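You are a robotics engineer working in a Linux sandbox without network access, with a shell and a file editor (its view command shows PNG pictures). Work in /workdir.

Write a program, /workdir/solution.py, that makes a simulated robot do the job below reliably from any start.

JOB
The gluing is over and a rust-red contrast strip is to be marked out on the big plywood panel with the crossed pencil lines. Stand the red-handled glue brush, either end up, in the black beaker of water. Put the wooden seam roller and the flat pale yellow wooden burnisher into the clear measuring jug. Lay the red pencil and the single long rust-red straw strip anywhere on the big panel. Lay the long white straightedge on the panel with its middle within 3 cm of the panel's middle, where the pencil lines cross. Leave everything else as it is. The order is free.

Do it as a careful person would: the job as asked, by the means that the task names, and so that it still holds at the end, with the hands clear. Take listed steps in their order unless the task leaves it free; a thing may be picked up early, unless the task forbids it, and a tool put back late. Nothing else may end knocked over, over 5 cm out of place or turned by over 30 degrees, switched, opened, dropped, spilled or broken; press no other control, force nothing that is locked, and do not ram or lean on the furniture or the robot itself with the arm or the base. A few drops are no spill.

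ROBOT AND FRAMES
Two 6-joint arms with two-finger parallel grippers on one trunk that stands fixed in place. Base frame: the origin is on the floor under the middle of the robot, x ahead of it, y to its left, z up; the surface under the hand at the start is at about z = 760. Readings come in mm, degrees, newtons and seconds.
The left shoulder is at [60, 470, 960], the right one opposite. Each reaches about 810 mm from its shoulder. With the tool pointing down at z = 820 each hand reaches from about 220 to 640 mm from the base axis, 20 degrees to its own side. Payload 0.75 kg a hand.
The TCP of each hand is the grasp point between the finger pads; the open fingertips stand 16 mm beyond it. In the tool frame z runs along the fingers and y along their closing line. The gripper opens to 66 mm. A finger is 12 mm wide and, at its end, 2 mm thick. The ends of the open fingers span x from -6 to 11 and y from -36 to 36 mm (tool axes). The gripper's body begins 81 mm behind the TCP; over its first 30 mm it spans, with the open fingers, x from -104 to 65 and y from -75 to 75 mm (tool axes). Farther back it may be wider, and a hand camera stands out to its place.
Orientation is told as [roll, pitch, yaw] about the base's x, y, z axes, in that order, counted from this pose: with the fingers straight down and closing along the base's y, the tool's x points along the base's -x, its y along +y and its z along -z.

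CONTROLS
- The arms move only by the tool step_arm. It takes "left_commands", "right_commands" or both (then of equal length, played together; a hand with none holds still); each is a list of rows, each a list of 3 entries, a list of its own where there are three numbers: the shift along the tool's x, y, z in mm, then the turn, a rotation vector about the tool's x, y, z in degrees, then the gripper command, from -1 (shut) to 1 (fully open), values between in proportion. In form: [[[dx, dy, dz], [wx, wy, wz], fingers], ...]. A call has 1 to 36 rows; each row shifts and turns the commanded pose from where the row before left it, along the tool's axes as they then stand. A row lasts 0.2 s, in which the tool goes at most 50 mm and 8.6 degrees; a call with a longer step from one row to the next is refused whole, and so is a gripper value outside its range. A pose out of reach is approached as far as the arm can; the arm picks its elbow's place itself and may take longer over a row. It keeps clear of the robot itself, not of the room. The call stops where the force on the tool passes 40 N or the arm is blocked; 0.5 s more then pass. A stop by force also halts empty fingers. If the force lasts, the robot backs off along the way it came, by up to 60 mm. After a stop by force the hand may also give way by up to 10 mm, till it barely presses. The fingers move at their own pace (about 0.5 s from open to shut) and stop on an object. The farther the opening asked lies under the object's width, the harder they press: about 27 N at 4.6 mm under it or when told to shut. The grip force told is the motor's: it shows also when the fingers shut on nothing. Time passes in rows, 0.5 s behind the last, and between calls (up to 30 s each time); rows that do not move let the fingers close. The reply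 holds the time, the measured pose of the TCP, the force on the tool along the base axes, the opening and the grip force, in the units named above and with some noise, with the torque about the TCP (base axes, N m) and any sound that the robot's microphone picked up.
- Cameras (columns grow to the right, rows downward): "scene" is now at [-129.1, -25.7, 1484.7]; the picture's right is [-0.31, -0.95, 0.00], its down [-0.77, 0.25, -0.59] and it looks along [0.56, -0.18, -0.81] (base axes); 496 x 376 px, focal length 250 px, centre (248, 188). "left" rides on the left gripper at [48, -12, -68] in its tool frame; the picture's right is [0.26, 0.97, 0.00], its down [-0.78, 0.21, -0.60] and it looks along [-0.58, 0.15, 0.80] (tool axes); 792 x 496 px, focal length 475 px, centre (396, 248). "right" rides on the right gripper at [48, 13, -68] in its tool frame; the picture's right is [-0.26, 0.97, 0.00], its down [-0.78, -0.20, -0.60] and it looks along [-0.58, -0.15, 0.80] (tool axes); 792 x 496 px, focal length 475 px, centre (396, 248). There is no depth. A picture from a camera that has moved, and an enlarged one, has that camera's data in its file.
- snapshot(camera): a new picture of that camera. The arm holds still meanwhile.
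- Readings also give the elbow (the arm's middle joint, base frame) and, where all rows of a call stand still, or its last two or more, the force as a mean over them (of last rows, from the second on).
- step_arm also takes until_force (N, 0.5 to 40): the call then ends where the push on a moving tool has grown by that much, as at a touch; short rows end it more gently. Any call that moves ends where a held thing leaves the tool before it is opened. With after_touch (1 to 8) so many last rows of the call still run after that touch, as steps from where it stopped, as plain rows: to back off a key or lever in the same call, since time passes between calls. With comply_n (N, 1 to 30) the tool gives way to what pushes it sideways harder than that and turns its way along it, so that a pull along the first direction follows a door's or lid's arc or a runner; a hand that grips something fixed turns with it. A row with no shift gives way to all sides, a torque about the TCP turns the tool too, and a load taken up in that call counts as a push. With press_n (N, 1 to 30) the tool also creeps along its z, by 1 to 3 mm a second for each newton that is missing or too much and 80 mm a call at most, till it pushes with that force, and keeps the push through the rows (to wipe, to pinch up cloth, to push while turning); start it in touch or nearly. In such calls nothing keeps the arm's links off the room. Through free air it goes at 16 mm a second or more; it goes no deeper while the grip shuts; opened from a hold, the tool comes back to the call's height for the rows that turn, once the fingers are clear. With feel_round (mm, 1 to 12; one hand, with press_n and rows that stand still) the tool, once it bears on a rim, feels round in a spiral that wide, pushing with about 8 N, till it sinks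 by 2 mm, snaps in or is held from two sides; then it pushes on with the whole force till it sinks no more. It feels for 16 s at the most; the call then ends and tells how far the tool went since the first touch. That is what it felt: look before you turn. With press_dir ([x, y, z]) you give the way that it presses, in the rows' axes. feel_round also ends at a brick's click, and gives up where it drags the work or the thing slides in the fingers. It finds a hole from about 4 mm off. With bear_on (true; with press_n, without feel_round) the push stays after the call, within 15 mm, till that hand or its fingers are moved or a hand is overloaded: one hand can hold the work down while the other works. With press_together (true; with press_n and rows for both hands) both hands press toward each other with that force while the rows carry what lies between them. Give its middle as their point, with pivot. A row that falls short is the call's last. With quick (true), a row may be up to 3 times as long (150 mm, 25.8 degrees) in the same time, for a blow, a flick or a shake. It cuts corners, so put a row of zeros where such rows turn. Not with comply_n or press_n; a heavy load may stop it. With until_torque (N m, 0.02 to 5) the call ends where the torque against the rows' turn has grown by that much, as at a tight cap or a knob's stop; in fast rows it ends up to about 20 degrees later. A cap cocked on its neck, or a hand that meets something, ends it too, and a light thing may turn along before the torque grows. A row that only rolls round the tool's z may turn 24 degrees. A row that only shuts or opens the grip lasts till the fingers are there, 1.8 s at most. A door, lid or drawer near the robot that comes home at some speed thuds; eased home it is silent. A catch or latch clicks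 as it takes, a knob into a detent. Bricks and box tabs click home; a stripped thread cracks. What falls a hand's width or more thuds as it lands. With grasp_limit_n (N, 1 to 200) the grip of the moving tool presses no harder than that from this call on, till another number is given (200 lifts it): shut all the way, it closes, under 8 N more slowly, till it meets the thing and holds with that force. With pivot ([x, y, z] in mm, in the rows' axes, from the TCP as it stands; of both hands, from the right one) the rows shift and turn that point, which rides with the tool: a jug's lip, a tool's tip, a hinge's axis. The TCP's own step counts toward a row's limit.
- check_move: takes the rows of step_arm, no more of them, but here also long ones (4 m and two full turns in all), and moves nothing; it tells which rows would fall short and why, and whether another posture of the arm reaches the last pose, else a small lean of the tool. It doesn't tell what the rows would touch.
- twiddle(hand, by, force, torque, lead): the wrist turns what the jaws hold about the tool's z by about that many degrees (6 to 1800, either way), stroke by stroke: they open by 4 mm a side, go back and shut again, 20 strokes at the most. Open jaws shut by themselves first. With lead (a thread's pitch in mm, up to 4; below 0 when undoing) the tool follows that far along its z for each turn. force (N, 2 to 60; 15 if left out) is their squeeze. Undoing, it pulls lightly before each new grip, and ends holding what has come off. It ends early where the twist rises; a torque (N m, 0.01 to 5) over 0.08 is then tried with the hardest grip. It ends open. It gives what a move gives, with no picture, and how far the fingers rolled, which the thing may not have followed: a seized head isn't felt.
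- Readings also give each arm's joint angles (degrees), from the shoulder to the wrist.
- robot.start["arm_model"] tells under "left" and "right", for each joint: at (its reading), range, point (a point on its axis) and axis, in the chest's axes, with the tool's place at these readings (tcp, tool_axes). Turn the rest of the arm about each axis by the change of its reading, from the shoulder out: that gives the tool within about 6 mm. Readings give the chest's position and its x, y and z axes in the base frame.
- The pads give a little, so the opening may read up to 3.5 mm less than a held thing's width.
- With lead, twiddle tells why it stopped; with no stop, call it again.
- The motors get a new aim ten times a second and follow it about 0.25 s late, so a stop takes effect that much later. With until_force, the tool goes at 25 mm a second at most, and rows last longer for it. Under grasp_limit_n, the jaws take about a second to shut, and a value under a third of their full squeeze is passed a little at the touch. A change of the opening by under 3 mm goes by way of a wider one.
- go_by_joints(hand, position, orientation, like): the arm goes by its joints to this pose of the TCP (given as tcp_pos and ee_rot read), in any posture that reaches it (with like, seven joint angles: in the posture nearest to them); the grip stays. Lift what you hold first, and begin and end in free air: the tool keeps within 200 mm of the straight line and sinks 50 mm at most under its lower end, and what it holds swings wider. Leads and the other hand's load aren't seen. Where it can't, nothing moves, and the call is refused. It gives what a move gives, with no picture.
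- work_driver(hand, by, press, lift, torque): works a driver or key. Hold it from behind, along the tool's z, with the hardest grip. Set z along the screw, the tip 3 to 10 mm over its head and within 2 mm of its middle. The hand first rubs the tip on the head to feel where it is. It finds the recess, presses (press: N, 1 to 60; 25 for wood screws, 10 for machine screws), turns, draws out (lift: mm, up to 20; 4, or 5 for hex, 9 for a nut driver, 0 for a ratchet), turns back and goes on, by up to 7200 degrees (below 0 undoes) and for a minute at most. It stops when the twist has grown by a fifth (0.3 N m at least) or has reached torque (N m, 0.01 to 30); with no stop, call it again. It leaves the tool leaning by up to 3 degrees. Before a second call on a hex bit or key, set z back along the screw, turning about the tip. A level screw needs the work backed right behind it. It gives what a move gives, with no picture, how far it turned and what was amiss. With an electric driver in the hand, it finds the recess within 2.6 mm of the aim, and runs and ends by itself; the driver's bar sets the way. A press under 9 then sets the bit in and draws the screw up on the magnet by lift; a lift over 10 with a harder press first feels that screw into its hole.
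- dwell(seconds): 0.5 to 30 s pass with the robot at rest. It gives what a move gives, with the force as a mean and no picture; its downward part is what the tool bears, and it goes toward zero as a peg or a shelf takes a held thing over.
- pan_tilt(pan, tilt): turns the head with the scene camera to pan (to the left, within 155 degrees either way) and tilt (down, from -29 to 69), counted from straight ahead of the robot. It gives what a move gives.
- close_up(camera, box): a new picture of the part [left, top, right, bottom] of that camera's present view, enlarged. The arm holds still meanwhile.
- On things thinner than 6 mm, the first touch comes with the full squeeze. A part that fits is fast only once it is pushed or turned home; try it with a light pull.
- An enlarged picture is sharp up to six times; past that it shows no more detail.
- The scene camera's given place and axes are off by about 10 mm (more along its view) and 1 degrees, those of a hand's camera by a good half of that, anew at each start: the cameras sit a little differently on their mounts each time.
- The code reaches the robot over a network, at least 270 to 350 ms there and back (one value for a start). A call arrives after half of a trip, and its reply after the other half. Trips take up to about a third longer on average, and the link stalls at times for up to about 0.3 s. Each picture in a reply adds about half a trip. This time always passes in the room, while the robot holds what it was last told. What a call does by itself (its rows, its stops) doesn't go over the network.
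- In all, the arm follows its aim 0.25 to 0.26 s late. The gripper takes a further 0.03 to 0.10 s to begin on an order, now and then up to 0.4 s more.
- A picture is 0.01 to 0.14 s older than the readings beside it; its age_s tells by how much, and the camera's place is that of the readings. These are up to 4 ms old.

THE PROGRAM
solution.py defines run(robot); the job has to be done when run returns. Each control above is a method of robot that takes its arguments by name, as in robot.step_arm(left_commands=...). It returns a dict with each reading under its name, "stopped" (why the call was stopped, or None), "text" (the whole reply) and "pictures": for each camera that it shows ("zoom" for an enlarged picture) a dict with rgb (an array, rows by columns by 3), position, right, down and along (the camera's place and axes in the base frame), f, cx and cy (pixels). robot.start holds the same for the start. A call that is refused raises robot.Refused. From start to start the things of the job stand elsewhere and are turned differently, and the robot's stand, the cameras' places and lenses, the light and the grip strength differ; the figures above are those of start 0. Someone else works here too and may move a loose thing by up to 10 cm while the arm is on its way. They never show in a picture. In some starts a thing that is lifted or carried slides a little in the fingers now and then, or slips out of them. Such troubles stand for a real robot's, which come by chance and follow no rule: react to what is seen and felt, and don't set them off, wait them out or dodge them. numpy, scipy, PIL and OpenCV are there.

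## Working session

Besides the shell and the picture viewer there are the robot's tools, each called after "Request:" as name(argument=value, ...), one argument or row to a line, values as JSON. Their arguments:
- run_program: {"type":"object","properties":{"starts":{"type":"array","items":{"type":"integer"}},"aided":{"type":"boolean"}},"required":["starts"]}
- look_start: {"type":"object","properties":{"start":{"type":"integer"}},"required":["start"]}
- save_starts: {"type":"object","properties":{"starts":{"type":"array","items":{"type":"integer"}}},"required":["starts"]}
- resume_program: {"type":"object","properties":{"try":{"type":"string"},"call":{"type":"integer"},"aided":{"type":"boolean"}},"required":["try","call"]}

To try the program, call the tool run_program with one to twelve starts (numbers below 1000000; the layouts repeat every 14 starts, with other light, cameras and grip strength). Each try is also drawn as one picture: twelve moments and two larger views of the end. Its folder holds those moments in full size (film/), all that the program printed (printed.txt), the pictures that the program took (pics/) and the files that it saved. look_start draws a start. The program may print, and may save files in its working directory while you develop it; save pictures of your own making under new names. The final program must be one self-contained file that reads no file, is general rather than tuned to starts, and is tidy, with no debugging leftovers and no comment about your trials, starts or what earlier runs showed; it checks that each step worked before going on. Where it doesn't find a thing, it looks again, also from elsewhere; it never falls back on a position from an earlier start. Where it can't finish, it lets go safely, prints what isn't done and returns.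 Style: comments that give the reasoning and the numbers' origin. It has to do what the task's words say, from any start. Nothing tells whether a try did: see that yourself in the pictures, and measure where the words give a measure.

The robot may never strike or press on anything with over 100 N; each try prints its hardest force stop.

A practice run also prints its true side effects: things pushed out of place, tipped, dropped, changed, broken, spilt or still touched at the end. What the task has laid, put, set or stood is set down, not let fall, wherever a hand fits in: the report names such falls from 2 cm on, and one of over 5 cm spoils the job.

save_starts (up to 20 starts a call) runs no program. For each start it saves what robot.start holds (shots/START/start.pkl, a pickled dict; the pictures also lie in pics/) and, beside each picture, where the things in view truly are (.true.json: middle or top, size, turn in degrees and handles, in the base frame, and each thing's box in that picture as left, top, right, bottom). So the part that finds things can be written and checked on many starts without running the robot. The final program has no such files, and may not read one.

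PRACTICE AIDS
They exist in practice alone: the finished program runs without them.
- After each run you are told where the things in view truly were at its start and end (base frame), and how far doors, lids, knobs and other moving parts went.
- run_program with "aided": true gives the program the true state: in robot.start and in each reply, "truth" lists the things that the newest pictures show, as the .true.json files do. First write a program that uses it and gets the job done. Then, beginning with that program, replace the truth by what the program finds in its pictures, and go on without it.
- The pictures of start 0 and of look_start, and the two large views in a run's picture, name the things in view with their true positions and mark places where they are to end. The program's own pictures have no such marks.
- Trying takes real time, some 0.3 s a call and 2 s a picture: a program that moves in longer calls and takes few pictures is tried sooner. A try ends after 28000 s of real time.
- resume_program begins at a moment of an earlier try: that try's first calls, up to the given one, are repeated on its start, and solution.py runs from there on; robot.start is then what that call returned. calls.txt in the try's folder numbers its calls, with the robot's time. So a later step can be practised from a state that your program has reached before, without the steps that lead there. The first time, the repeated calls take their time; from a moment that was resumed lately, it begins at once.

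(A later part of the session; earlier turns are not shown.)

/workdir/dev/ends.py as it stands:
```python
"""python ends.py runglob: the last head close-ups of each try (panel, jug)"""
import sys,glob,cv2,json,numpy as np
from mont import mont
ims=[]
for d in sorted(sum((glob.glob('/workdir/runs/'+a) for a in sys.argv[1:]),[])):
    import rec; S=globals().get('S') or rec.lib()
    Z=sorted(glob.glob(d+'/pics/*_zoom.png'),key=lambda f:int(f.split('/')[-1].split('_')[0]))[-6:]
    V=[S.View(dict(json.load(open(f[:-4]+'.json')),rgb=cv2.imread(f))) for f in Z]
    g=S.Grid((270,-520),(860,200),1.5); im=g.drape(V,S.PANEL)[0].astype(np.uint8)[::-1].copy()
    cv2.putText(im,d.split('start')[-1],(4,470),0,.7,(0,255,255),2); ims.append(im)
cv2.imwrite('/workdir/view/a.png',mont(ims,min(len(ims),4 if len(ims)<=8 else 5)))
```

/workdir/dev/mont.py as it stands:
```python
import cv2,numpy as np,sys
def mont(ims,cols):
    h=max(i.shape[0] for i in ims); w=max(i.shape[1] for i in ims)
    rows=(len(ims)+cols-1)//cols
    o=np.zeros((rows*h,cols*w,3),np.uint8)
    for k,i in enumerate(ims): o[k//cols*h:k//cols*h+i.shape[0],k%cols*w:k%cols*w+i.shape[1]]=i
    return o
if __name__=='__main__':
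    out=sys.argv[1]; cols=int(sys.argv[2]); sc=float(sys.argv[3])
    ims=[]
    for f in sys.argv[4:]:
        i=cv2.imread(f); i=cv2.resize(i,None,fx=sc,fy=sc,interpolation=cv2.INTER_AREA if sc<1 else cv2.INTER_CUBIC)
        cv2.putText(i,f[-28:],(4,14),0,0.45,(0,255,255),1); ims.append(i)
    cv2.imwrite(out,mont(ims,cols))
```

Request:
run_program(
  starts=[114,115,116,117,118,119,120,121,122,123,124,125],
)

```text
start 114: the program ran to its end; ended at 876 s after 337 calls; force stops 0; side effects: none; picture: runs/033_start114/film.png
truly, at the start (base frame, mm): red glue brush middle [522.0, -297.0, 773.0], turned -1.0 degrees; black mixing beaker middle [400.0, -370.0, 803.0], turned 90.0 degrees; wooden seam roller middle [591.0, -194.0, 782.0], turned 90.0 degrees; measuring jug middle [405.0, 40.0, 832.0], turned 180.0 degrees; boxwood burnisher middle [432.0, -238.0, 774.0], turned 180.0 degrees; pencil middle [498.0, -513.0, 764.0], turned -177.0 degrees; pencilled plywood panel middle [599.0, -201.0, 765.0], turned 135.0 degrees; rust stock straw middle [500.0, -530.0, 760.0], its own corners [[640.0, -529.0, 760.0], [360.0, -522.0, 760.0], [360.0, -531.0, 760.0], [640.0, -538.0, 760.0]], 100% lying open; white straightedge middle [482.0, -147.0, 773.0], turned 90.0 degrees; press hand wheel middle [491.0, 535.0, 1016.0], turned to 0.0 degrees (shut 0.0, open 2088.0); press platen middle [485.0, 535.0, 858.0], slid to 0.0 (shut 0.0, open 58.0); mint nozzle cap middle [400.0, 250.0, 919.0], turned 90.0 degrees; trimmed straw wedge middle [454.0, -267.0, 769.0], its own corners [[528.0, -257.0, 769.0], [379.0, -272.0, 769.0], [380.0, -281.0, 769.0], [528.0, -258.0, 769.0]], 100% lying open; white glue bottle middle [400.0, 250.0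, 833.0], turned 90.0 degrees; seam roller wheel middle [525.0, -200.0, 784.0], turned to -2.9 degrees (shut 0.0, open 360.0)
truly, at the end (base frame, mm): red glue brush middle [403.0, -345.0, 843.0], turned -97.0 degrees; black mixing beaker middle [400.0, -370.0, 803.0], turned 90.0 degrees; wooden seam roller middle [431.0, 43.0, 834.0], turned 126.0 degrees; measuring jug middle [405.0, 40.0, 832.0], turned 180.0 degrees; boxwood burnisher middle [406.0, 77.0, 839.0], turned 78.0 degrees; pencil middle [556.0, -311.0, 773.0], turned -174.0 degrees; pencilled plywood panel middle [599.0, -200.0, 765.0], turned 135.0 degrees; rust stock straw middle [556.0, -244.0, 772.0], its own corners [[694.0, -226.0, 776.0], [417.0, -248.0, 769.0], [417.0, -257.0, 769.0], [694.0, -232.0, 769.0]], 100% lying open; white straightedge middle [601.0, -196.0, 773.0], turned 91.0 degrees; press hand wheel middle [491.0, 535.0, 1016.0], turned to 0.0 degrees (shut 0.0, open 2088.0); press platen middle [485.0, 535.0, 858.0], slid to 0.0 (shut 0.0, open 58.0); mint nozzle cap middle [400.0, 250.0, 919.0], turned 90.0 degrees; white glue bottle middle [400.0, 250.0, 833.0], turned 90.0 degrees; small hammer middle [504.0, -655.0, 771.0], turned 28.0 degrees; trimmed straw wedge middle [454.0, -267.0, 769.0], its own corners [[529.0, -260.0, 769.0], [379.0, -269.0, 769.0], [380.0, -278.0, 769.0], [529.0, -261.0, 769.0]], 100% lying open
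truly, parts that move: press hand wheel turns from 0 (shut) to 2088 (open) degrees: 0 at the start, 0 to 0 on the way, 0 at the end; press platen slides from 0 (shut) to 58 (open) mm: 0 at the start, 0 to 0 on the way, 0 at the end; seam roller wheel turns from 0 (shut) to 360 (open) degrees: -2.9 at the start, -367.4 to -2.5 on the way, -367.3 at the end
Looking again: the seam roller slipped out
Looking again: the seam roller is not where it was seen
All six things are in their places.

start 115: the program ran to its end; ended at 619 s after 260 calls; force stops 0; side effects: none; picture: runs/033_start115/film.png
truly, at the start (base frame, mm): red glue brush middle [575.0, -327.0, 773.0], turned -5.0 degrees; black mixing beaker middle [400.0, -420.0, 803.0], turned 90.0 degrees; wooden seam roller middle [591.0, -244.0, 782.0], turned 90.0 degrees; measuring jug middle [405.0, -10.0, 832.0], turned 180.0 degrees; boxwood burnisher middle [418.0, -234.0, 772.0], turned -10.0 degrees; pencil middle [582.0, -570.0, 764.0], turned -159.0 degrees; pencilled plywood panel middle [599.0, -251.0, 765.0], turned 135.0 degrees; rust stock straw middle [500.0, -580.0, 761.0], its own corners [[640.0, -579.0, 762.0], [360.0, -572.0, 760.0], [360.0, -581.0, 760.0], [640.0, -588.0, 762.0]], 100% lying open; white straightedge middle [572.0, -120.0, 773.0], turned 90.0 degrees; press hand wheel middle [491.0, 485.0, 1016.0], turned to 0.0 degrees (shut 0.0, open 2088.0); press platen middle [485.0, 485.0, 858.0], slid to 0.0 (shut 0.0, open 58.0); mint nozzle cap middle [400.0, 200.0, 919.0], turned 90.0 degrees; trimmed straw wedge middle [454.0, -317.0, 769.0], its own corners [[528.0, -307.0, 769.0], [379.0, -322.0, 769.0], [380.0, -331.0, 769.0], [528.0, -308.0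, 769.0]], 100% lying open; seam roller wheel middle [525.0, -250.0, 784.0], turned to -2.9 degrees (shut 0.0, open 360.0); white glue bottle middle [400.0, 200.0, 833.0], turned 90.0 degrees
truly, at the end (base frame, mm): red glue brush middle [398.0, -395.0, 843.0], turned -84.0 degrees; black mixing beaker middle [400.0, -420.0, 803.0], turned 90.0 degrees; wooden seam roller middle [416.0, 0.0, 833.0], turned 162.0 degrees; measuring jug middle [405.0, -10.0, 832.0], turned 180.0 degrees; boxwood burnisher middle [461.0, -2.0, 838.0], turned -141.0 degrees; pencil middle [560.0, -359.0, 773.0], turned -175.0 degrees; pencilled plywood panel middle [599.0, -251.0, 765.0], turned 135.0 degrees; rust stock straw middle [550.0, -297.0, 772.0], its own corners [[689.0, -287.0, 769.0], [410.0, -300.0, 769.0], [411.0, -308.0, 772.0], [689.0, -296.0, 769.0]], 100% lying open; white straightedge middle [598.0, -253.0, 773.0], turned 90.0 degrees; press hand wheel middle [491.0, 485.0, 1016.0], turned to 0.0 degrees (shut 0.0, open 2088.0); press platen middle [485.0, 485.0, 858.0], slid to 0.0 (shut 0.0, open 58.0); mint nozzle cap middle [400.0, 200.0, 919.0], turned 90.0 degrees; trimmed straw wedge middle [454.0, -318.0, 769.0], its own corners [[529.0, -310.0, 769.0], [379.0, -320.0, 769.0], [380.0, -329.0, 769.0], [529.0, -312.0, 769.0]], 100% lying open; small hammer middle [504.0, -705.0, 771.0], turned 28.0 degrees; white glue bottle middle [400.0, 200.0, 833.0], turned 90.0 degrees
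truly, parts that move: press hand wheel turns from 0 (shut) to 2088 (open) degrees: 0 at the start, 0 to 0 on the way, 0 at the end; press platen slides from 0 (shut) to 58 (open) mm: 0 at the start, 0 to 0 on the way, 0 at the end; seam roller wheel turns from 0 (shut) to 360 (open) degrees: -2.9 at the start, -102.6 to -2.9 on the way, -102.5 at the end
All six things are in their places.

start 116: the program ran to its end; ended at 845 s after 304 calls; force stops 0; side effects: none; picture: runs/033_start116/film.png
truly, at the start (base frame, mm): red glue brush middle [509.0, -267.0, 773.0], turned -78.0 degrees; black mixing beaker middle [350.0, -320.0, 803.0], turned 90.0 degrees; wooden seam roller middle [541.0, -144.0, 782.0], turned 90.0 degrees; measuring jug middle [355.0, 90.0, 832.0], turned -180.0 degrees; boxwood burnisher middle [366.0, -110.0, 764.0], turned -148.0 degrees; pencil middle [495.0, -417.0, 764.0], turned 172.0 degrees; pencilled plywood panel middle [549.0, -151.0, 765.0], turned 135.0 degrees; rust stock straw middle [450.0, -480.0, 760.0], its own corners [[590.0, -478.0, 760.0], [310.0, -472.0, 760.0], [310.0, -481.0, 760.0], [590.0, -487.0, 760.0]], 100% lying open; white straightedge middle [522.0, -20.0, 773.0], turned 90.0 degrees; mint nozzle cap middle [350.0, 300.0, 919.0], turned 90.0 degrees; masking tape roll middle [506.0, 90.0, 814.0], turned -70.0 degrees; straw sliver middle [504.0, 89.0, 787.0], its own corners [[523.0, 56.0, 760.0], [482.0, 118.0, 817.0], [485.0, 121.0, 817.0], [527.0, 58.0, 760.0]], 100% lying open; masking tape roll middle [506.0, 89.0, 778.0], turned 160.0 degrees; white glue bottle middle [350.0, 300.0, 833.0], turned 90.0 degrees; trimmed straw wedge middle [404.0, -217.0, 769.0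], its own corners [[478.0, -207.0, 769.0], [329.0, -222.0, 769.0], [330.0, -230.0, 769.0], [478.0, -208.0, 769.0]], 100% lying open; seam roller wheel middle [475.0, -150.0, 784.0], turned to -2.9 degrees (shut 0.0, open 360.0)
truly, at the end (base frame, mm): black mixing beaker middle [350.0, -320.0, 803.0], turned 90.0 degrees; wooden seam roller middle [363.0, 99.0, 832.0], turned 179.0 degrees; measuring jug middle [355.0, 90.0, 832.0], turned -180.0 degrees; boxwood burnisher middle [343.0, 115.0, 838.0], turned 76.0 degrees; pencil middle [525.0, -257.0, 773.0], turned -164.0 degrees; pencilled plywood panel middle [549.0, -150.0, 765.0], turned 135.0 degrees; rust stock straw middle [534.0, -196.0, 772.0], its own corners [[665.0, -147.0, 769.0], [401.0, -234.0, 773.0], [403.0, -242.0, 775.0], [668.0, -155.0, 771.0]], 100% lying open; white straightedge middle [552.0, -143.0, 773.0], turned 107.0 degrees; mint nozzle cap middle [350.0, 300.0, 919.0], turned 90.0 degrees; small hammer middle [454.0, -605.0, 771.0], turned 28.0 degrees; white glue bottle middle [350.0, 300.0, 833.0], turned 90.0 degrees; press hand wheel middle [441.0, 585.0, 1016.0], turned to 0.0 degrees (shut 0.0, open 2088.0); masking tape roll middle [700.0, -460.0, 886.0], turned 70.0 degrees
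truly, parts that move: seam roller wheel turns from 0 (shut) to 360 (open) degrees: -2.9 at the start, -2.9 to 350.4 on the way, 153 at the end; press hand wheel turns from 0 (shut) to 2088 (open) degrees: 0 at the start, 0 to 0 on the way, 0 at the end
Looking again: the seam roller is not where it was seen
Looking again: the rust straw is not where it was seen
All six things are in their places.

start 117: the program ran to its end; ended at 607 s after 260 calls; force stops 0; side effects: none; picture: runs/033_start117/film.png
truly, at the start (base frame, mm): red glue brush middle [483.0, -300.0, 773.0], turned -6.0 degrees; black mixing beaker middle [350.0, -370.0, 803.0], turned 90.0 degrees; wooden seam roller middle [541.0, -194.0, 782.0], turned 90.0 degrees; measuring jug middle [355.0, 40.0, 832.0], turned -180.0 degrees; boxwood burnisher middle [343.0, -157.0, 764.0], turned -148.0 degrees; pencil middle [504.0, -515.0, 764.0], turned -10.0 degrees; pencilled plywood panel middle [549.0, -201.0, 765.0], turned 135.0 degrees; rust stock straw middle [450.0, -530.0, 761.0], its own corners [[590.0, -529.0, 760.0], [310.0, -522.0, 760.0], [310.0, -531.0, 760.0], [590.0, -538.0, 760.0]], 100% lying open; white straightedge middle [467.0, -62.0, 771.0], turned 90.0 degrees; press hand wheel middle [441.0, 535.0, 1016.0], turned to 0.0 degrees (shut 0.0, open 2088.0); press platen middle [435.0, 535.0, 858.0], slid to 0.0 (shut 0.0, open 58.0); mint nozzle cap middle [350.0, 250.0, 919.0], turned 90.0 degrees; trimmed straw wedge middle [404.0, -267.0, 769.0], its own corners [[478.0, -257.0, 769.0], [329.0, -272.0, 769.0], [330.0, -280.0, 769.0], [478.0, -258.0, 769.0]], 100% lying open; white glue bottle middle [350.0, 250.0, 833.0], turned 90.0 degrees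; seam roller wheel middle [475.0, -200.0, 784.0], turned to -2.3 degrees (shut 0.0, open 360.0); veneer slip middle [590.0, -410.0, 760.0], turned 145.0 degrees
truly, at the end (base frame, mm): red glue brush middle [344.0, -345.0, 842.0], turned -75.0 degrees; black mixing beaker middle [350.0, -370.0, 803.0], turned 90.0 degrees; wooden seam roller middle [366.0, 50.0, 833.0], turned 166.0 degrees; measuring jug middle [355.0, 40.0, 832.0], turned 180.0 degrees; boxwood burnisher middle [405.0, 25.0, 838.0], turned 20.0 degrees; pencil middle [506.0, -311.0, 773.0], turned 8.0 degrees; pencilled plywood panel middle [549.0, -201.0, 765.0], turned 135.0 degrees; rust stock straw middle [498.0, -258.0, 772.0], its own corners [[637.0, -268.0, 770.0], [360.0, -248.0, 769.0], [359.0, -257.0, 771.0], [636.0, -276.0, 769.0]], 100% lying open; white straightedge middle [546.0, -200.0, 773.0], turned 90.0 degrees; press hand wheel middle [441.0, 535.0, 1016.0], turned to 0.0 degrees (shut 0.0, open 2088.0); press platen middle [435.0, 535.0, 858.0], slid to 0.0 (shut 0.0, open 58.0); mint nozzle cap middle [350.0, 250.0, 919.0], turned 90.0 degrees; small hammer middle [454.0, -655.0, 771.0], turned 28.0 degrees; white glue bottle middle [350.0, 250.0, 833.0], turned 90.0 degrees; trimmed straw wedge middle [404.0, -268.0, 769.0], its own corners [[478.0, -258.0, 769.0], [329.0, -272.0, 769.0], [330.0, -280.0, 769.0], [478.0, -260.0, 769.0]], 100% lying open; masking tape roll middle [700.0, -510.0, 886.0], turned 70.0 degrees
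truly, parts that move: press hand wheel turns from 0 (shut) to 2088 (open) degrees: 0 at the start, 0 to 0 on the way, 0 at the end; press platen slides from 0 (shut) to 58 (open) mm: 0 at the start, 0 to 0 on the way, 0 at the end; seam roller wheel turns from 0 (shut) to 360 (open) degrees: -2.3 at the start, -95.8 to -2.3 on the way, -95.8 at the end
All six things are in their places.

start 118: the program ran to its end; ended at 751 s after 297 calls; force stops 0; side effects: none; picture: runs/033_start118/film.png
truly, at the start (base frame, mm): red glue brush middle [460.0, -320.0, 773.0], turned -172.0 degrees; black mixing beaker middle [350.0, -420.0, 803.0], turned 90.0 degrees; wooden seam roller middle [541.0, -244.0, 782.0], turned 90.0 degrees; measuring jug middle [355.0, -10.0, 832.0], turned 180.0 degrees; boxwood burnisher middle [391.0, -223.0, 773.0], turned 139.0 degrees; pencil middle [484.0, -571.0, 764.0], turned 165.0 degrees; pencilled plywood panel middle [549.0, -251.0, 765.0], turned 135.0 degrees; rust stock straw middle [450.0, -580.0, 760.0], its own corners [[590.0, -578.0, 760.0], [310.0, -573.0, 760.0], [310.0, -582.0, 760.0], [590.0, -587.0, 760.0]], 100% lying open; white straightedge middle [559.0, -120.0, 773.0], turned 90.0 degrees; press hand wheel middle [441.0, 485.0, 1016.0], turned to 0.0 degrees (shut 0.0, open 2088.0); press platen middle [435.0, 485.0, 858.0], slid to 0.0 (shut 0.0, open 58.0); mint nozzle cap middle [350.0, 200.0, 919.0], turned 90.0 degrees; trimmed straw wedge middle [404.0, -317.0, 769.0], its own corners [[478.0, -307.0, 769.0], [329.0, -322.0, 769.0], [330.0, -330.0, 769.0], [478.0, -309.0, 769.0]], 100% lying open; seam roller wheel middle [475.0, -250.0, 784.0], turned to -2.9 degrees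 (shut 0.0, open 360.0); white glue bottle middle [350.0, 200.0, 833.0], turned 90.0 degrees; veneer slip middle [590.0, -460.0, 760.0], turned 145.0 degrees
truly, at the end (base frame, mm): red glue brush middle [353.0, -395.0, 843.0], turned -98.0 degrees; black mixing beaker middle [350.0, -420.0, 803.0], turned 90.0 degrees; wooden seam roller middle [364.0, -3.0, 834.0], turned -146.0 degrees; measuring jug middle [355.0, -10.0, 832.0], turned 180.0 degrees; boxwood burnisher middle [374.0, -31.0, 827.0], turned 174.0 degrees; pencil middle [556.0, -184.0, 773.0], turned 179.0 degrees; pencilled plywood panel middle [549.0, -251.0, 765.0], turned 135.0 degrees; rust stock straw middle [503.0, -305.0, 773.0], its own corners [[641.0, -315.0, 769.0], [364.0, -311.0, 769.0], [364.0, -311.0, 778.0], [641.0, -319.0, 777.0]], 100% lying open; white straightedge middle [552.0, -249.0, 773.0], turned 90.0 degrees; press hand wheel middle [441.0, 485.0, 1016.0], turned to 0.0 degrees (shut 0.0, open 2088.0); press platen middle [435.0, 485.0, 858.0], slid to 0.0 (shut 0.0, open 58.0); mint nozzle cap middle [350.0, 200.0, 919.0], turned 90.0 degrees; white glue bottle middle [350.0, 200.0, 833.0], turned 90.0 degrees; trimmed straw wedge middle [402.0, -317.0, 769.0], its own corners [[477.0, -315.0, 769.0], [327.0, -315.0, 769.0], [327.0, -324.0, 769.0], [477.0, -316.0, 769.0]], 100% lying open; small hammer middle [454.0, -705.0, 771.0], turned 28.0 degrees; golden straw coaster middle [675.0, 430.0, 765.0], turned 92.0 degrees
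truly, parts that move: press hand wheel turns from 0 (shut) to 2088 (open) degrees: 0 at the start, 0 to 0 on the way, 0 at the end; press platen slides from 0 (shut) to 58 (open) mm: 0 at the start, 0 to 0 on the way, 0 at the end; seam roller wheel turns from 0 (shut) to 360 (open) degrees: -2.9 at the start, -155.6 to 7 on the way, -155.2 at the end
All six things are in their places.

start 119: the program ran to its end; ended at 765 s after 313 calls; force stops 0; side effects: none; picture: runs/033_start119/film.png
truly, at the start (base frame, mm): red glue brush middle [496.0, -388.0, 764.0], turned 162.0 degrees; black mixing beaker middle [350.0, -320.0, 803.0], turned 90.0 degrees; wooden seam roller middle [541.0, -144.0, 782.0], turned 90.0 degrees; measuring jug middle [355.0, 90.0, 832.0], turned 180.0 degrees; boxwood burnisher middle [342.0, -83.0, 769.0], turned 125.0 degrees; pencil middle [400.0, -482.0, 764.0], turned -9.0 degrees; pencilled plywood panel middle [549.0, -151.0, 765.0], turned 135.0 degrees; rust stock straw middle [450.0, -480.0, 760.0], its own corners [[590.0, -478.0, 760.0], [310.0, -474.0, 760.0], [310.0, -483.0, 760.0], [590.0, -487.0, 760.0]], 100% lying open; white straightedge middle [532.0, -11.0, 773.0], turned 90.0 degrees; mint nozzle cap middle [350.0, 300.0, 919.0], turned 90.0 degrees; masking tape roll middle [506.0, 90.0, 814.0], turned -70.0 degrees; straw sliver middle [504.0, 89.0, 787.0], its own corners [[524.0, 56.0, 760.0], [482.0, 118.0, 817.0], [485.0, 120.0, 817.0], [527.0, 58.0, 760.0]], 100% lying open; masking tape roll middle [506.0, 89.0, 778.0], turned 160.0 degrees; white glue bottle middle [350.0, 300.0, 833.0], turned 90.0 degrees; trimmed straw wedge middle [404.0, -217.0, 769.0], its own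 corners [[478.0, -207.0, 769.0], [329.0, -222.0, 769.0], [330.0, -231.0, 769.0], [478.0, -208.0, 769.0]], 100% lying open; seam roller wheel middle [475.0, -150.0, 784.0], turned to -2.9 degrees (shut 0.0, open 360.0)
truly, at the end (base frame, mm): red glue brush middle [349.0, -295.0, 843.0], turned -88.0 degrees; black mixing beaker middle [350.0, -320.0, 803.0], turned 90.0 degrees; wooden seam roller middle [362.0, 100.0, 833.0], turned 174.0 degrees; measuring jug middle [355.0, 90.0, 832.0], turned -180.0 degrees; boxwood burnisher middle [412.0, 99.0, 837.0], turned 149.0 degrees; pencil middle [465.0, -273.0, 773.0], turned -19.0 degrees; pencilled plywood panel middle [550.0, -151.0, 765.0], turned 135.0 degrees; rust stock straw middle [526.0, -199.0, 772.0], its own corners [[388.0, -220.0, 771.0], [664.0, -182.0, 769.0], [663.0, -176.0, 776.0], [387.0, -211.0, 769.0]], 100% lying open; white straightedge middle [546.0, -151.0, 773.0], turned 103.0 degrees; mint nozzle cap middle [350.0, 300.0, 919.0], turned 90.0 degrees; small hammer middle [454.0, -605.0, 771.0], turned 28.0 degrees; white glue bottle middle [350.0, 300.0, 833.0], turned 90.0 degrees; press hand wheel middle [441.0, 585.0, 1016.0], turned to 0.0 degrees (shut 0.0, open 2088.0); trimmed straw wedge middle [406.0, -227.0, 769.0], its own corners [[481.0, -234.0, 769.0], [332.0, -216.0, 769.0], [331.0, -224.0, 769.0], [481.0, -235.0, 769.0]], 100% lying open
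truly, parts that move: seam roller wheel turns from 0 (shut) to 360 (open) degrees: -2.9 at the start, -206 to -2.9 on the way, -206 at the end; press hand wheel turns from 0 (shut) to 2088 (open) degrees: 0 at the start, 0 to 0 on the way, 0 at the end
Looking again: the pencil slipped out
All six things are in their places.

start 120: the program ran to its end; ended at 772 s after 306 calls; force stops 0; side effects: wedge was pushed out of place; picture: runs/033_start120/film.png
truly, at the start (base frame, mm): red glue brush middle [452.0, -200.0, 773.0], turned -178.0 degrees; black mixing beaker middle [350.0, -320.0, 803.0], turned 90.0 degrees; wooden seam roller middle [541.0, -144.0, 782.0], turned 90.0 degrees; measuring jug middle [355.0, 90.0, 832.0], turned 180.0 degrees; boxwood burnisher middle [469.0, -103.0, 773.0], turned -3.0 degrees; pencil middle [474.0, -428.0, 764.0], turned 20.0 degrees; pencilled plywood panel middle [549.0, -151.0, 765.0], turned 135.0 degrees; rust stock straw middle [450.0, -480.0, 760.0], its own corners [[590.0, -479.0, 760.0], [310.0, -472.0, 760.0], [310.0, -481.0, 760.0], [590.0, -488.0, 760.0]], 100% lying open; white straightedge middle [529.0, -37.0, 773.0], turned 90.0 degrees; mint nozzle cap middle [350.0, 300.0, 919.0], turned 90.0 degrees; masking tape roll middle [506.0, 90.0, 814.0], turned -70.0 degrees; straw sliver middle [504.0, 89.0, 787.0], its own corners [[524.0, 56.0, 760.0], [482.0, 118.0, 817.0], [485.0, 120.0, 817.0], [527.0, 58.0, 760.0]], 100% lying open; masking tape roll middle [506.0, 89.0, 778.0], turned 160.0 degrees; seam roller wheel middle [475.0, -150.0, 784.0], turned to -2.9 degrees (shut 0.0, open 360.0); white glue bottle middle [350.0, 300.0, 833.0], turned 90.0 degrees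; trimmed straw wedge middle [404.0, -217.0, 769.0], its own corners [[478.0, -207.0, 769.0], [329.0, -222.0, 769.0], [330.0, -231.0, 769.0], [478.0, -208.0, 769.0]], 100% lying open
truly, at the end (base frame, mm): red glue brush middle [346.0, -295.0, 843.0], turned -81.0 degrees; black mixing beaker middle [350.0, -320.0, 803.0], turned 90.0 degrees; wooden seam roller middle [363.0, 99.0, 833.0], turned 176.0 degrees; measuring jug middle [355.0, 90.0, 832.0], turned 180.0 degrees; boxwood burnisher middle [394.0, 114.0, 836.0], turned -81.0 degrees; pencil middle [511.0, -260.0, 773.0], turned 12.0 degrees; pencilled plywood panel middle [549.0, -151.0, 765.0], turned 135.0 degrees; white straightedge middle [546.0, -146.0, 773.0], turned 90.0 degrees; mint nozzle cap middle [350.0, 300.0, 919.0], turned 90.0 degrees; small hammer middle [454.0, -605.0, 771.0], turned 28.0 degrees; trimmed straw wedge middle [338.0, -306.0, 821.0], its own corners [[343.0, -267.0, 882.0], [328.0, -348.0, 760.0], [336.0, -349.0, 760.0], [344.0, -267.0, 881.0]], 100% lying open; white glue bottle middle [350.0, 300.0, 833.0], turned 90.0 degrees; press hand wheel middle [441.0, 585.0, 1016.0], turned to 0.0 degrees (shut 0.0, open 2088.0); masking tape roll middle [700.0, -460.0, 886.0], turned 70.0 degrees
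truly, parts that move: seam roller wheel turns from 0 (shut) to 360 (open) degrees: -2.9 at the start, -2.9 to 351.3 on the way, 168.6 at the end; press hand wheel turns from 0 (shut) to 2088 (open) degrees: 0 at the start, 0 to 0 on the way, 0 at the end
Looking again: the seam roller is not where it was seen
All six things are in their places.

start 121: the program ran to its end; ended at 621 s after 260 calls; force stops 0; side effects: none; picture: runs/033_start121/film.png
truly, at the start (base frame, mm): red glue brush middle [508.0, -243.0, 773.0], turned -2.0 degrees; black mixing beaker middle [350.0, -320.0, 803.0], turned 90.0 degrees; wooden seam roller middle [541.0, -144.0, 782.0], turned 90.0 degrees; measuring jug middle [355.0, 90.0, 832.0], turned -180.0 degrees; boxwood burnisher middle [381.0, -92.0, 769.0], turned -162.0 degrees; pencil middle [451.0, -481.0, 764.0], turned -1.0 degrees; pencilled plywood panel middle [549.0, -151.0, 765.0], turned 135.0 degrees; rust stock straw middle [450.0, -480.0, 760.0], its own corners [[590.0, -479.0, 762.0], [310.0, -472.0, 760.0], [310.0, -481.0, 760.0], [590.0, -488.0, 761.0]], 100% lying open; white straightedge middle [554.0, -12.0, 773.0], turned 90.0 degrees; press hand wheel middle [441.0, 585.0, 1016.0], turned to 0.0 degrees (shut 0.0, open 2088.0); mint nozzle cap middle [350.0, 300.0, 919.0], turned 90.0 degrees; press platen middle [435.0, 585.0, 858.0], slid to 0.0 (shut 0.0, open 58.0); white glue bottle middle [350.0, 300.0, 833.0], turned 90.0 degrees; trimmed straw wedge middle [404.0, -217.0, 769.0], its own corners [[478.0, -207.0, 769.0], [329.0, -222.0, 769.0], [330.0, -230.0, 769.0], [478.0, -208.0, 769.0]], 100% lying open
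truly, at the end (base frame, mm): red glue brush middle [352.0, -295.0, 843.0], turned -95.0 degrees; black mixing beaker middle [350.0, -320.0, 803.0], turned 90.0 degrees; wooden seam roller middle [374.0, 100.0, 833.0], turned 121.0 degrees; measuring jug middle [355.0, 90.0, 832.0], turned -180.0 degrees; boxwood burnisher middle [353.0, 126.0, 839.0], turned 78.0 degrees; pencil middle [514.0, -264.0, 773.0], turned 13.0 degrees; pencilled plywood panel middle [549.0, -151.0, 765.0], turned 135.0 degrees; rust stock straw middle [533.0, -208.0, 772.0], its own corners [[668.0, -176.0, 769.0], [395.0, -231.0, 769.0], [397.0, -240.0, 770.0], [670.0, -185.0, 769.0]], 100% lying open; white straightedge middle [549.0, -151.0, 773.0], turned 101.0 degrees; press hand wheel middle [441.0, 585.0, 1016.0], turned to 0.0 degrees (shut 0.0, open 2088.0); mint nozzle cap middle [350.0, 300.0, 919.0], turned 90.0 degrees; small hammer middle [454.0, -605.0, 771.0], turned 28.0 degrees; press platen middle [435.0, 585.0, 858.0], slid to 0.0 (shut 0.0, open 58.0); white glue bottle middle [350.0, 300.0, 833.0], turned 90.0 degrees; trimmed straw wedge middle [404.0, -217.0, 769.0], its own corners [[478.0, -207.0, 769.0], [329.0, -222.0, 769.0], [330.0, -230.0, 769.0], [478.0, -208.0, 769.0]], 100% lying open; masking tape roll middle [700.0, -460.0, 886.0], turned 70.0 degrees
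truly, parts that move: press hand wheel turns from 0 (shut) to 2088 (open) degrees: 0 at the start, 0 to 0 on the way, 0 at the end; press platen slides from 0 (shut) to 58 (open) mm: 0 at the start, 0 to 0 on the way, 0 at the end; seam roller wheel turns from 0 (shut) to 360 (open) degrees: -2.9 at the start, -175.9 to 2.7 on the way, -175.9 at the end
All six things are in their places.

start 122: the program ran to its end; ended at 674 s after 275 calls; force stops 0; side effects: none; picture: runs/033_start122/film.png
truly, at the start (base frame, mm): red glue brush middle [558.0, -322.0, 773.0], turned -10.0 degrees; black mixing beaker middle [400.0, -370.0, 803.0], turned 90.0 degrees; wooden seam roller middle [592.0, -193.0, 782.0], turned 90.0 degrees; measuring jug middle [405.0, 40.0, 832.0], turned -180.0 degrees; boxwood burnisher middle [502.0, -169.0, 774.0], turned 90.0 degrees; pencil middle [507.0, -493.0, 764.0], turned 149.0 degrees; pencilled plywood panel middle [599.0, -201.0, 765.0], turned 135.0 degrees; rust stock straw middle [500.0, -530.0, 761.0], its own corners [[640.0, -529.0, 762.0], [360.0, -522.0, 760.0], [360.0, -531.0, 760.0], [640.0, -538.0, 762.0]], 100% lying open; white straightedge middle [572.0, -70.0, 773.0], turned 90.0 degrees; mint nozzle cap middle [400.0, 250.0, 919.0], turned 90.0 degrees; white glue bottle middle [400.0, 250.0, 833.0], turned 90.0 degrees; masking tape roll middle [556.0, 40.0, 814.0], turned -70.0 degrees; masking tape roll middle [556.0, 39.0, 778.0], turned 160.0 degrees; trimmed straw wedge middle [454.0, -267.0, 769.0], its own corners [[528.0, -257.0, 769.0], [379.0, -272.0, 769.0], [380.0, -280.0, 769.0], [528.0, -258.0, 769.0]], 100% lying open; seam roller wheel middle [526.0, -199.0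, 784.0], turned to -2.4 degrees (shut 0.0, open 360.0)
truly, at the end (base frame, mm): red glue brush middle [402.0, -345.0, 843.0], turned -95.0 degrees; black mixing beaker middle [400.0, -370.0, 803.0], turned 90.0 degrees; wooden seam roller middle [423.0, 50.0, 834.0], turned 167.0 degrees; measuring jug middle [405.0, 40.0, 832.0], turned -180.0 degrees; boxwood burnisher middle [406.0, 70.0, 836.0], turned -122.0 degrees; pencil middle [546.0, -309.0, 773.0], turned 178.0 degrees; pencilled plywood panel middle [599.0, -201.0, 765.0], turned 135.0 degrees; rust stock straw middle [547.0, -253.0, 774.0], its own corners [[686.0, -267.0, 769.0], [409.0, -256.0, 769.0], [408.0, -255.0, 778.0], [685.0, -269.0, 778.0]], 100% lying open; white straightedge middle [602.0, -199.0, 773.0], turned 91.0 degrees; mint nozzle cap middle [400.0, 250.0, 919.0], turned 90.0 degrees; small hammer middle [504.0, -655.0, 771.0], turned 28.0 degrees; white glue bottle middle [400.0, 250.0, 833.0], turned 90.0 degrees; press hand wheel middle [491.0, 535.0, 1016.0], turned to 0.0 degrees (shut 0.0, open 2088.0); trimmed straw wedge middle [453.0, -267.0, 769.0], its own corners [[528.0, -258.0, 769.0], [378.0, -272.0, 769.0], [379.0, -280.0, 769.0], [528.0, -259.0, 769.0]], 100% lying open
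truly, parts that move: seam roller wheel turns from 0 (shut) to 360 (open) degrees: -2.4 at the start, -103.5 to -2.4 on the way, -103.4 at the end; press hand wheel turns from 0 (shut) to 2088 (open) degrees: 0 at the start, 0 to 0 on the way, 0 at the end
Looking again: the burnisher is not where it was seen
All six things are in their places.

start 123: the program ran to its end; ended at 774 s after 306 calls; force stops 0; side effects: none; picture: runs/033_start123/film.png
truly, at the start (base frame, mm): red glue brush middle [561.0, -306.0, 773.0], turned -23.0 degrees; black mixing beaker middle [400.0, -370.0, 803.0], turned 90.0 degrees; wooden seam roller middle [592.0, -193.0, 782.0], turned 90.0 degrees; measuring jug middle [413.0, 108.0, 832.0], turned -4.0 degrees; boxwood burnisher middle [502.0, -169.0, 774.0], turned 90.0 degrees; pencil middle [464.0, -495.0, 764.0], turned 177.0 degrees; pencilled plywood panel middle [599.0, -201.0, 765.0], turned 135.0 degrees; rust stock straw middle [500.0, -530.0, 760.0], its own corners [[640.0, -528.0, 760.0], [360.0, -522.0, 760.0], [360.0, -531.0, 760.0], [640.0, -537.0, 760.0]], 100% lying open; white straightedge middle [572.0, -70.0, 773.0], turned 90.0 degrees; mint nozzle cap middle [400.0, 250.0, 919.0], turned 90.0 degrees; white glue bottle middle [400.0, 250.0, 833.0], turned 90.0 degrees; trimmed straw wedge middle [454.0, -267.0, 769.0], its own corners [[528.0, -257.0, 769.0], [379.0, -272.0, 769.0], [380.0, -280.0, 769.0], [528.0, -258.0, 769.0]], 100% lying open; masking tape roll middle [556.0, 40.0, 814.0], turned -70.0 degrees; seam roller wheel middle [526.0, -199.0, 784.0], turned to -2.4 degrees (shut 0.0, open 360.0); masking tape roll middle [556.0, 39.0, 778.0], turned 160.0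 degrees; straw sliver middle [575.0, 46.0, 761.0], its own corners [[587.0, 24.0, 760.0], [569.0, 71.0, 760.0], [563.0, 68.0, 760.0], [581.0, 22.0, 760.0]], 100% lying open
truly, at the end (base frame, mm): red glue brush middle [403.0, -345.0, 843.0], turned -97.0 degrees; black mixing beaker middle [400.0, -370.0, 803.0], turned 90.0 degrees; wooden seam roller middle [398.0, 118.0, 833.0], turned 164.0 degrees; measuring jug middle [413.0, 108.0, 832.0], turned -4.0 degrees; boxwood burnisher middle [385.0, 139.0, 836.0], turned -117.0 degrees; pencil middle [606.0, -342.0, 773.0], turned -135.0 degrees; pencilled plywood panel middle [599.0, -200.0, 765.0], turned 135.0 degrees; rust stock straw middle [623.0, -245.0, 774.0], its own corners [[713.0, -140.0, 769.0], [526.0, -344.0, 769.0], [533.0, -350.0, 770.0], [720.0, -146.0, 769.0]], 100% lying open; white straightedge middle [604.0, -196.0, 773.0], turned 137.0 degrees; mint nozzle cap middle [400.0, 250.0, 919.0], turned 90.0 degrees; white glue bottle middle [400.0, 250.0, 833.0], turned 90.0 degrees; small hammer middle [504.0, -655.0, 771.0], turned 28.0 degrees; press hand wheel middle [491.0, 535.0, 1016.0], turned to 0.0 degrees (shut 0.0, open 2088.0); trimmed straw wedge middle [456.0, -267.0, 769.0], its own corners [[530.0, -257.0, 769.0], [381.0, -272.0, 769.0], [382.0, -281.0, 769.0], [530.0, -259.0, 769.0]], 100% lying open
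truly, parts that move: seam roller wheel turns from 0 (shut) to 360 (open) degrees: -2.4 at the start, -138.6 to 0.5 on the way, -138.5 at the end; press hand wheel turns from 0 (shut) to 2088 (open) degrees: 0 at the start, 0 to 0 on the way, 0 at the end
Looking again: the burnisher slipped out
All six things are in their places.

start 124: the program ran to its end; ended at 725 s after 278 calls; force stops 0; side effects: none; picture: runs/033_start124/film.png
truly, at the start (base frame, mm): red glue brush middle [540.0, -229.0, 773.0], turned -23.0 degrees; black mixing beaker middle [350.0, -320.0, 803.0], turned 90.0 degrees; wooden seam roller middle [541.0, -144.0, 782.0], turned 90.0 degrees; measuring jug middle [355.0, 90.0, 832.0], turned 180.0 degrees; boxwood burnisher middle [360.0, -148.0, 772.0], turned 141.0 degrees; pencil middle [365.0, -469.0, 764.0], turned 5.0 degrees; pencilled plywood panel middle [549.0, -151.0, 765.0], turned 135.0 degrees; rust stock straw middle [450.0, -480.0, 761.0], its own corners [[590.0, -479.0, 760.0], [310.0, -472.0, 760.0], [310.0, -481.0, 760.0], [590.0, -488.0, 760.0]], 100% lying open; white straightedge middle [611.0, -67.0, 773.0], turned 90.0 degrees; mint nozzle cap middle [350.0, 300.0, 919.0], turned 90.0 degrees; trimmed straw wedge middle [404.0, -217.0, 769.0], its own corners [[478.0, -207.0, 769.0], [329.0, -222.0, 769.0], [330.0, -231.0, 769.0], [478.0, -208.0, 769.0]], 100% lying open; masking tape roll middle [506.0, 90.0, 814.0], turned -70.0 degrees; seam roller wheel middle [475.0, -150.0, 784.0], turned to -2.9 degrees (shut 0.0, open 360.0); white glue bottle middle [350.0, 300.0, 833.0], turned 90.0 degrees; straw sliver middle [504.0, 89.0, 787.0], its own corners [[524.0, 56.0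, 760.0], [482.0, 118.0, 817.0], [485.0, 120.0, 817.0], [527.0, 58.0, 760.0]], 100% lying open; masking tape roll middle [506.0, 89.0, 778.0], turned 160.0 degrees
truly, at the end (base frame, mm): red glue brush middle [333.0, -301.0, 843.0], turned -47.0 degrees; black mixing beaker middle [350.0, -320.0, 803.0], turned 90.0 degrees; wooden seam roller middle [361.0, 99.0, 833.0], turned 178.0 degrees; measuring jug middle [355.0, 90.0, 832.0], turned 180.0 degrees; boxwood burnisher middle [380.0, 78.0, 826.0], turned 45.0 degrees; pencil middle [504.0, -261.0, 773.0], turned 7.0 degrees; pencilled plywood panel middle [549.0, -151.0, 765.0], turned 135.0 degrees; rust stock straw middle [503.0, -193.0, 774.0], its own corners [[642.0, -189.0, 770.0], [365.0, -185.0, 769.0], [365.0, -186.0, 778.0], [642.0, -190.0, 779.0]], 100% lying open; white straightedge middle [544.0, -148.0, 773.0], turned 90.0 degrees; mint nozzle cap middle [350.0, 300.0, 919.0], turned 90.0 degrees; white glue bottle middle [350.0, 300.0, 833.0], turned 90.0 degrees; small hammer middle [454.0, -605.0, 771.0], turned 28.0 degrees
truly, parts that move: seam roller wheel turns from 0 (shut) to 360 (open) degrees: -2.9 at the start, -2.9 to 350.2 on the way, 189.8 at the end; press hand wheel turns from 0 (shut) to 2088 (open) degrees: 0 at the start, 0 to 0 on the way, 0 at the end
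Looking again: the seam roller is not where it was seen
All six things are in their places.

start 125: the program ran to its end; ended at 677 s after 277 calls; force stops 0; side effects: none; picture: runs/033_start125/film.png
truly, at the start (base frame, mm): red glue brush middle [501.0, -395.0, 764.0], turned -11.0 degrees; black mixing beaker middle [350.0, -320.0, 803.0], turned 90.0 degrees; wooden seam roller middle [541.0, -144.0, 782.0], turned 90.0 degrees; measuring jug middle [355.0, 90.0, 832.0], turned -180.0 degrees; boxwood burnisher middle [344.0, -144.0, 771.0], turned 153.0 degrees; pencil middle [376.0, -504.0, 764.0], turned 1.0 degrees; pencilled plywood panel middle [549.0, -151.0, 765.0], turned 135.0 degrees; rust stock straw middle [450.0, -480.0, 760.0], its own corners [[590.0, -478.0, 760.0], [310.0, -472.0, 760.0], [310.0, -481.0, 760.0], [590.0, -487.0, 760.0]], 100% lying open; white straightedge middle [522.0, -20.0, 773.0], turned 90.0 degrees; mint nozzle cap middle [350.0, 300.0, 919.0], turned 90.0 degrees; masking tape roll middle [506.0, 90.0, 814.0], turned -70.0 degrees; trimmed straw wedge middle [404.0, -217.0, 769.0], its own corners [[478.0, -207.0, 769.0], [329.0, -222.0, 769.0], [330.0, -230.0, 769.0], [478.0, -208.0, 769.0]], 100% lying open; straw sliver middle [504.0, 89.0, 787.0], its own corners [[523.0, 56.0, 760.0], [482.0, 118.0, 817.0], [485.0, 121.0, 817.0], [527.0, 58.0, 760.0]], 100% lying open; masking tape roll middle [506.0, 89.0, 778.0], turned 160.0 degrees; white glue bottle middle [350.0, 300.0, 833.0], turned 90.0 degrees; seam roller wheel middle [475.0, -150.0, 784.0], turned to -2.9 degrees (shut 0.0, open 360.0)
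truly, at the end (base frame, mm): red glue brush middle [355.0, -295.0, 843.0], turned -100.0 degrees; black mixing beaker middle [350.0, -320.0, 803.0], turned 90.0 degrees; wooden seam roller middle [378.0, 97.0, 834.0], turned 144.0 degrees; measuring jug middle [355.0, 90.0, 832.0], turned 179.0 degrees; boxwood burnisher middle [351.0, 122.0, 838.0], turned 75.0 degrees; pencil middle [499.0, -259.0, 773.0], turned 0.0 degrees; pencilled plywood panel middle [549.0, -151.0, 765.0], turned 135.0 degrees; rust stock straw middle [507.0, -202.0, 773.0], its own corners [[646.0, -192.0, 769.0], [368.0, -208.0, 769.0], [368.0, -216.0, 773.0], [646.0, -201.0, 769.0]], 100% lying open; white straightedge middle [549.0, -147.0, 773.0], turned 90.0 degrees; mint nozzle cap middle [350.0, 300.0, 919.0], turned 90.0 degrees; small hammer middle [454.0, -605.0, 771.0], turned 28.0 degrees; white glue bottle middle [350.0, 300.0, 833.0], turned 90.0 degrees; trimmed straw wedge middle [404.0, -219.0, 769.0], its own corners [[479.0, -214.0, 769.0], [329.0, -220.0, 769.0], [330.0, -228.0, 769.0], [479.0, -216.0, 769.0]], 100% lying open
truly, parts that move: seam roller wheel turns from 0 (shut) to 360 (open) degrees: -2.9 at the start, -70.1 to -2.1 on the way, -70.1 at the end; press hand wheel turns from 0 (shut) to 2088 (open) degrees: 0 at the start, 0 to 0 on the way, 0 at the end
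All six things are in their places.
```

```bash
cd /workdir; ls runs/033_start120/pics | grep right.png | tr '\n' ' '; cd dev; python ends.py '033_*'; cp ../view/a.png ../view/b.png; python - <<'EOF'
import cv2,numpy as np,glob,os
F=[f for f in sorted(glob.glob('/workdir/runs/033_start120/pics/*_right.png')) if 190<int(os.path.basename(f)[:3])<275]
I=[]
for f in F[:12]:
    im=cv2.resize(cv2.imread(f),None,fx=.6,fy=.6); cv2.putText(im,os.path.basename(f)[:3],(5,25),0,.8,(0,255,0),2); I.append(im)
I+=[I[0]*0]*(-len(I)%3)
cv2.imwrite('/workdir/view/a.png',np.vstack([np.hstack(I[i:i+3]) for i in range(0,len(I),3)]))
EOF
```

```text
000_right.png 021_right.png 024_right.png 026_right.png 029_right.png 031_right.png 034_right.png 036_right.png 039_right.png 041_right.png 044_right.png 046_right.png 060_right.png 074_right.png 081_right.png 086_right.png 105_right.png 112_right.png 116_right.png 136_right.png 142_right.png 149_right.png 152_right.png 161_right.png 173_right.png 186_right.png 192_right.png 199_right.png 212_right.png 225_right.png 231_right.png 238_right.png 250_right.png 263_right.png 288_right.png 316_right.png 321_right.png 
```

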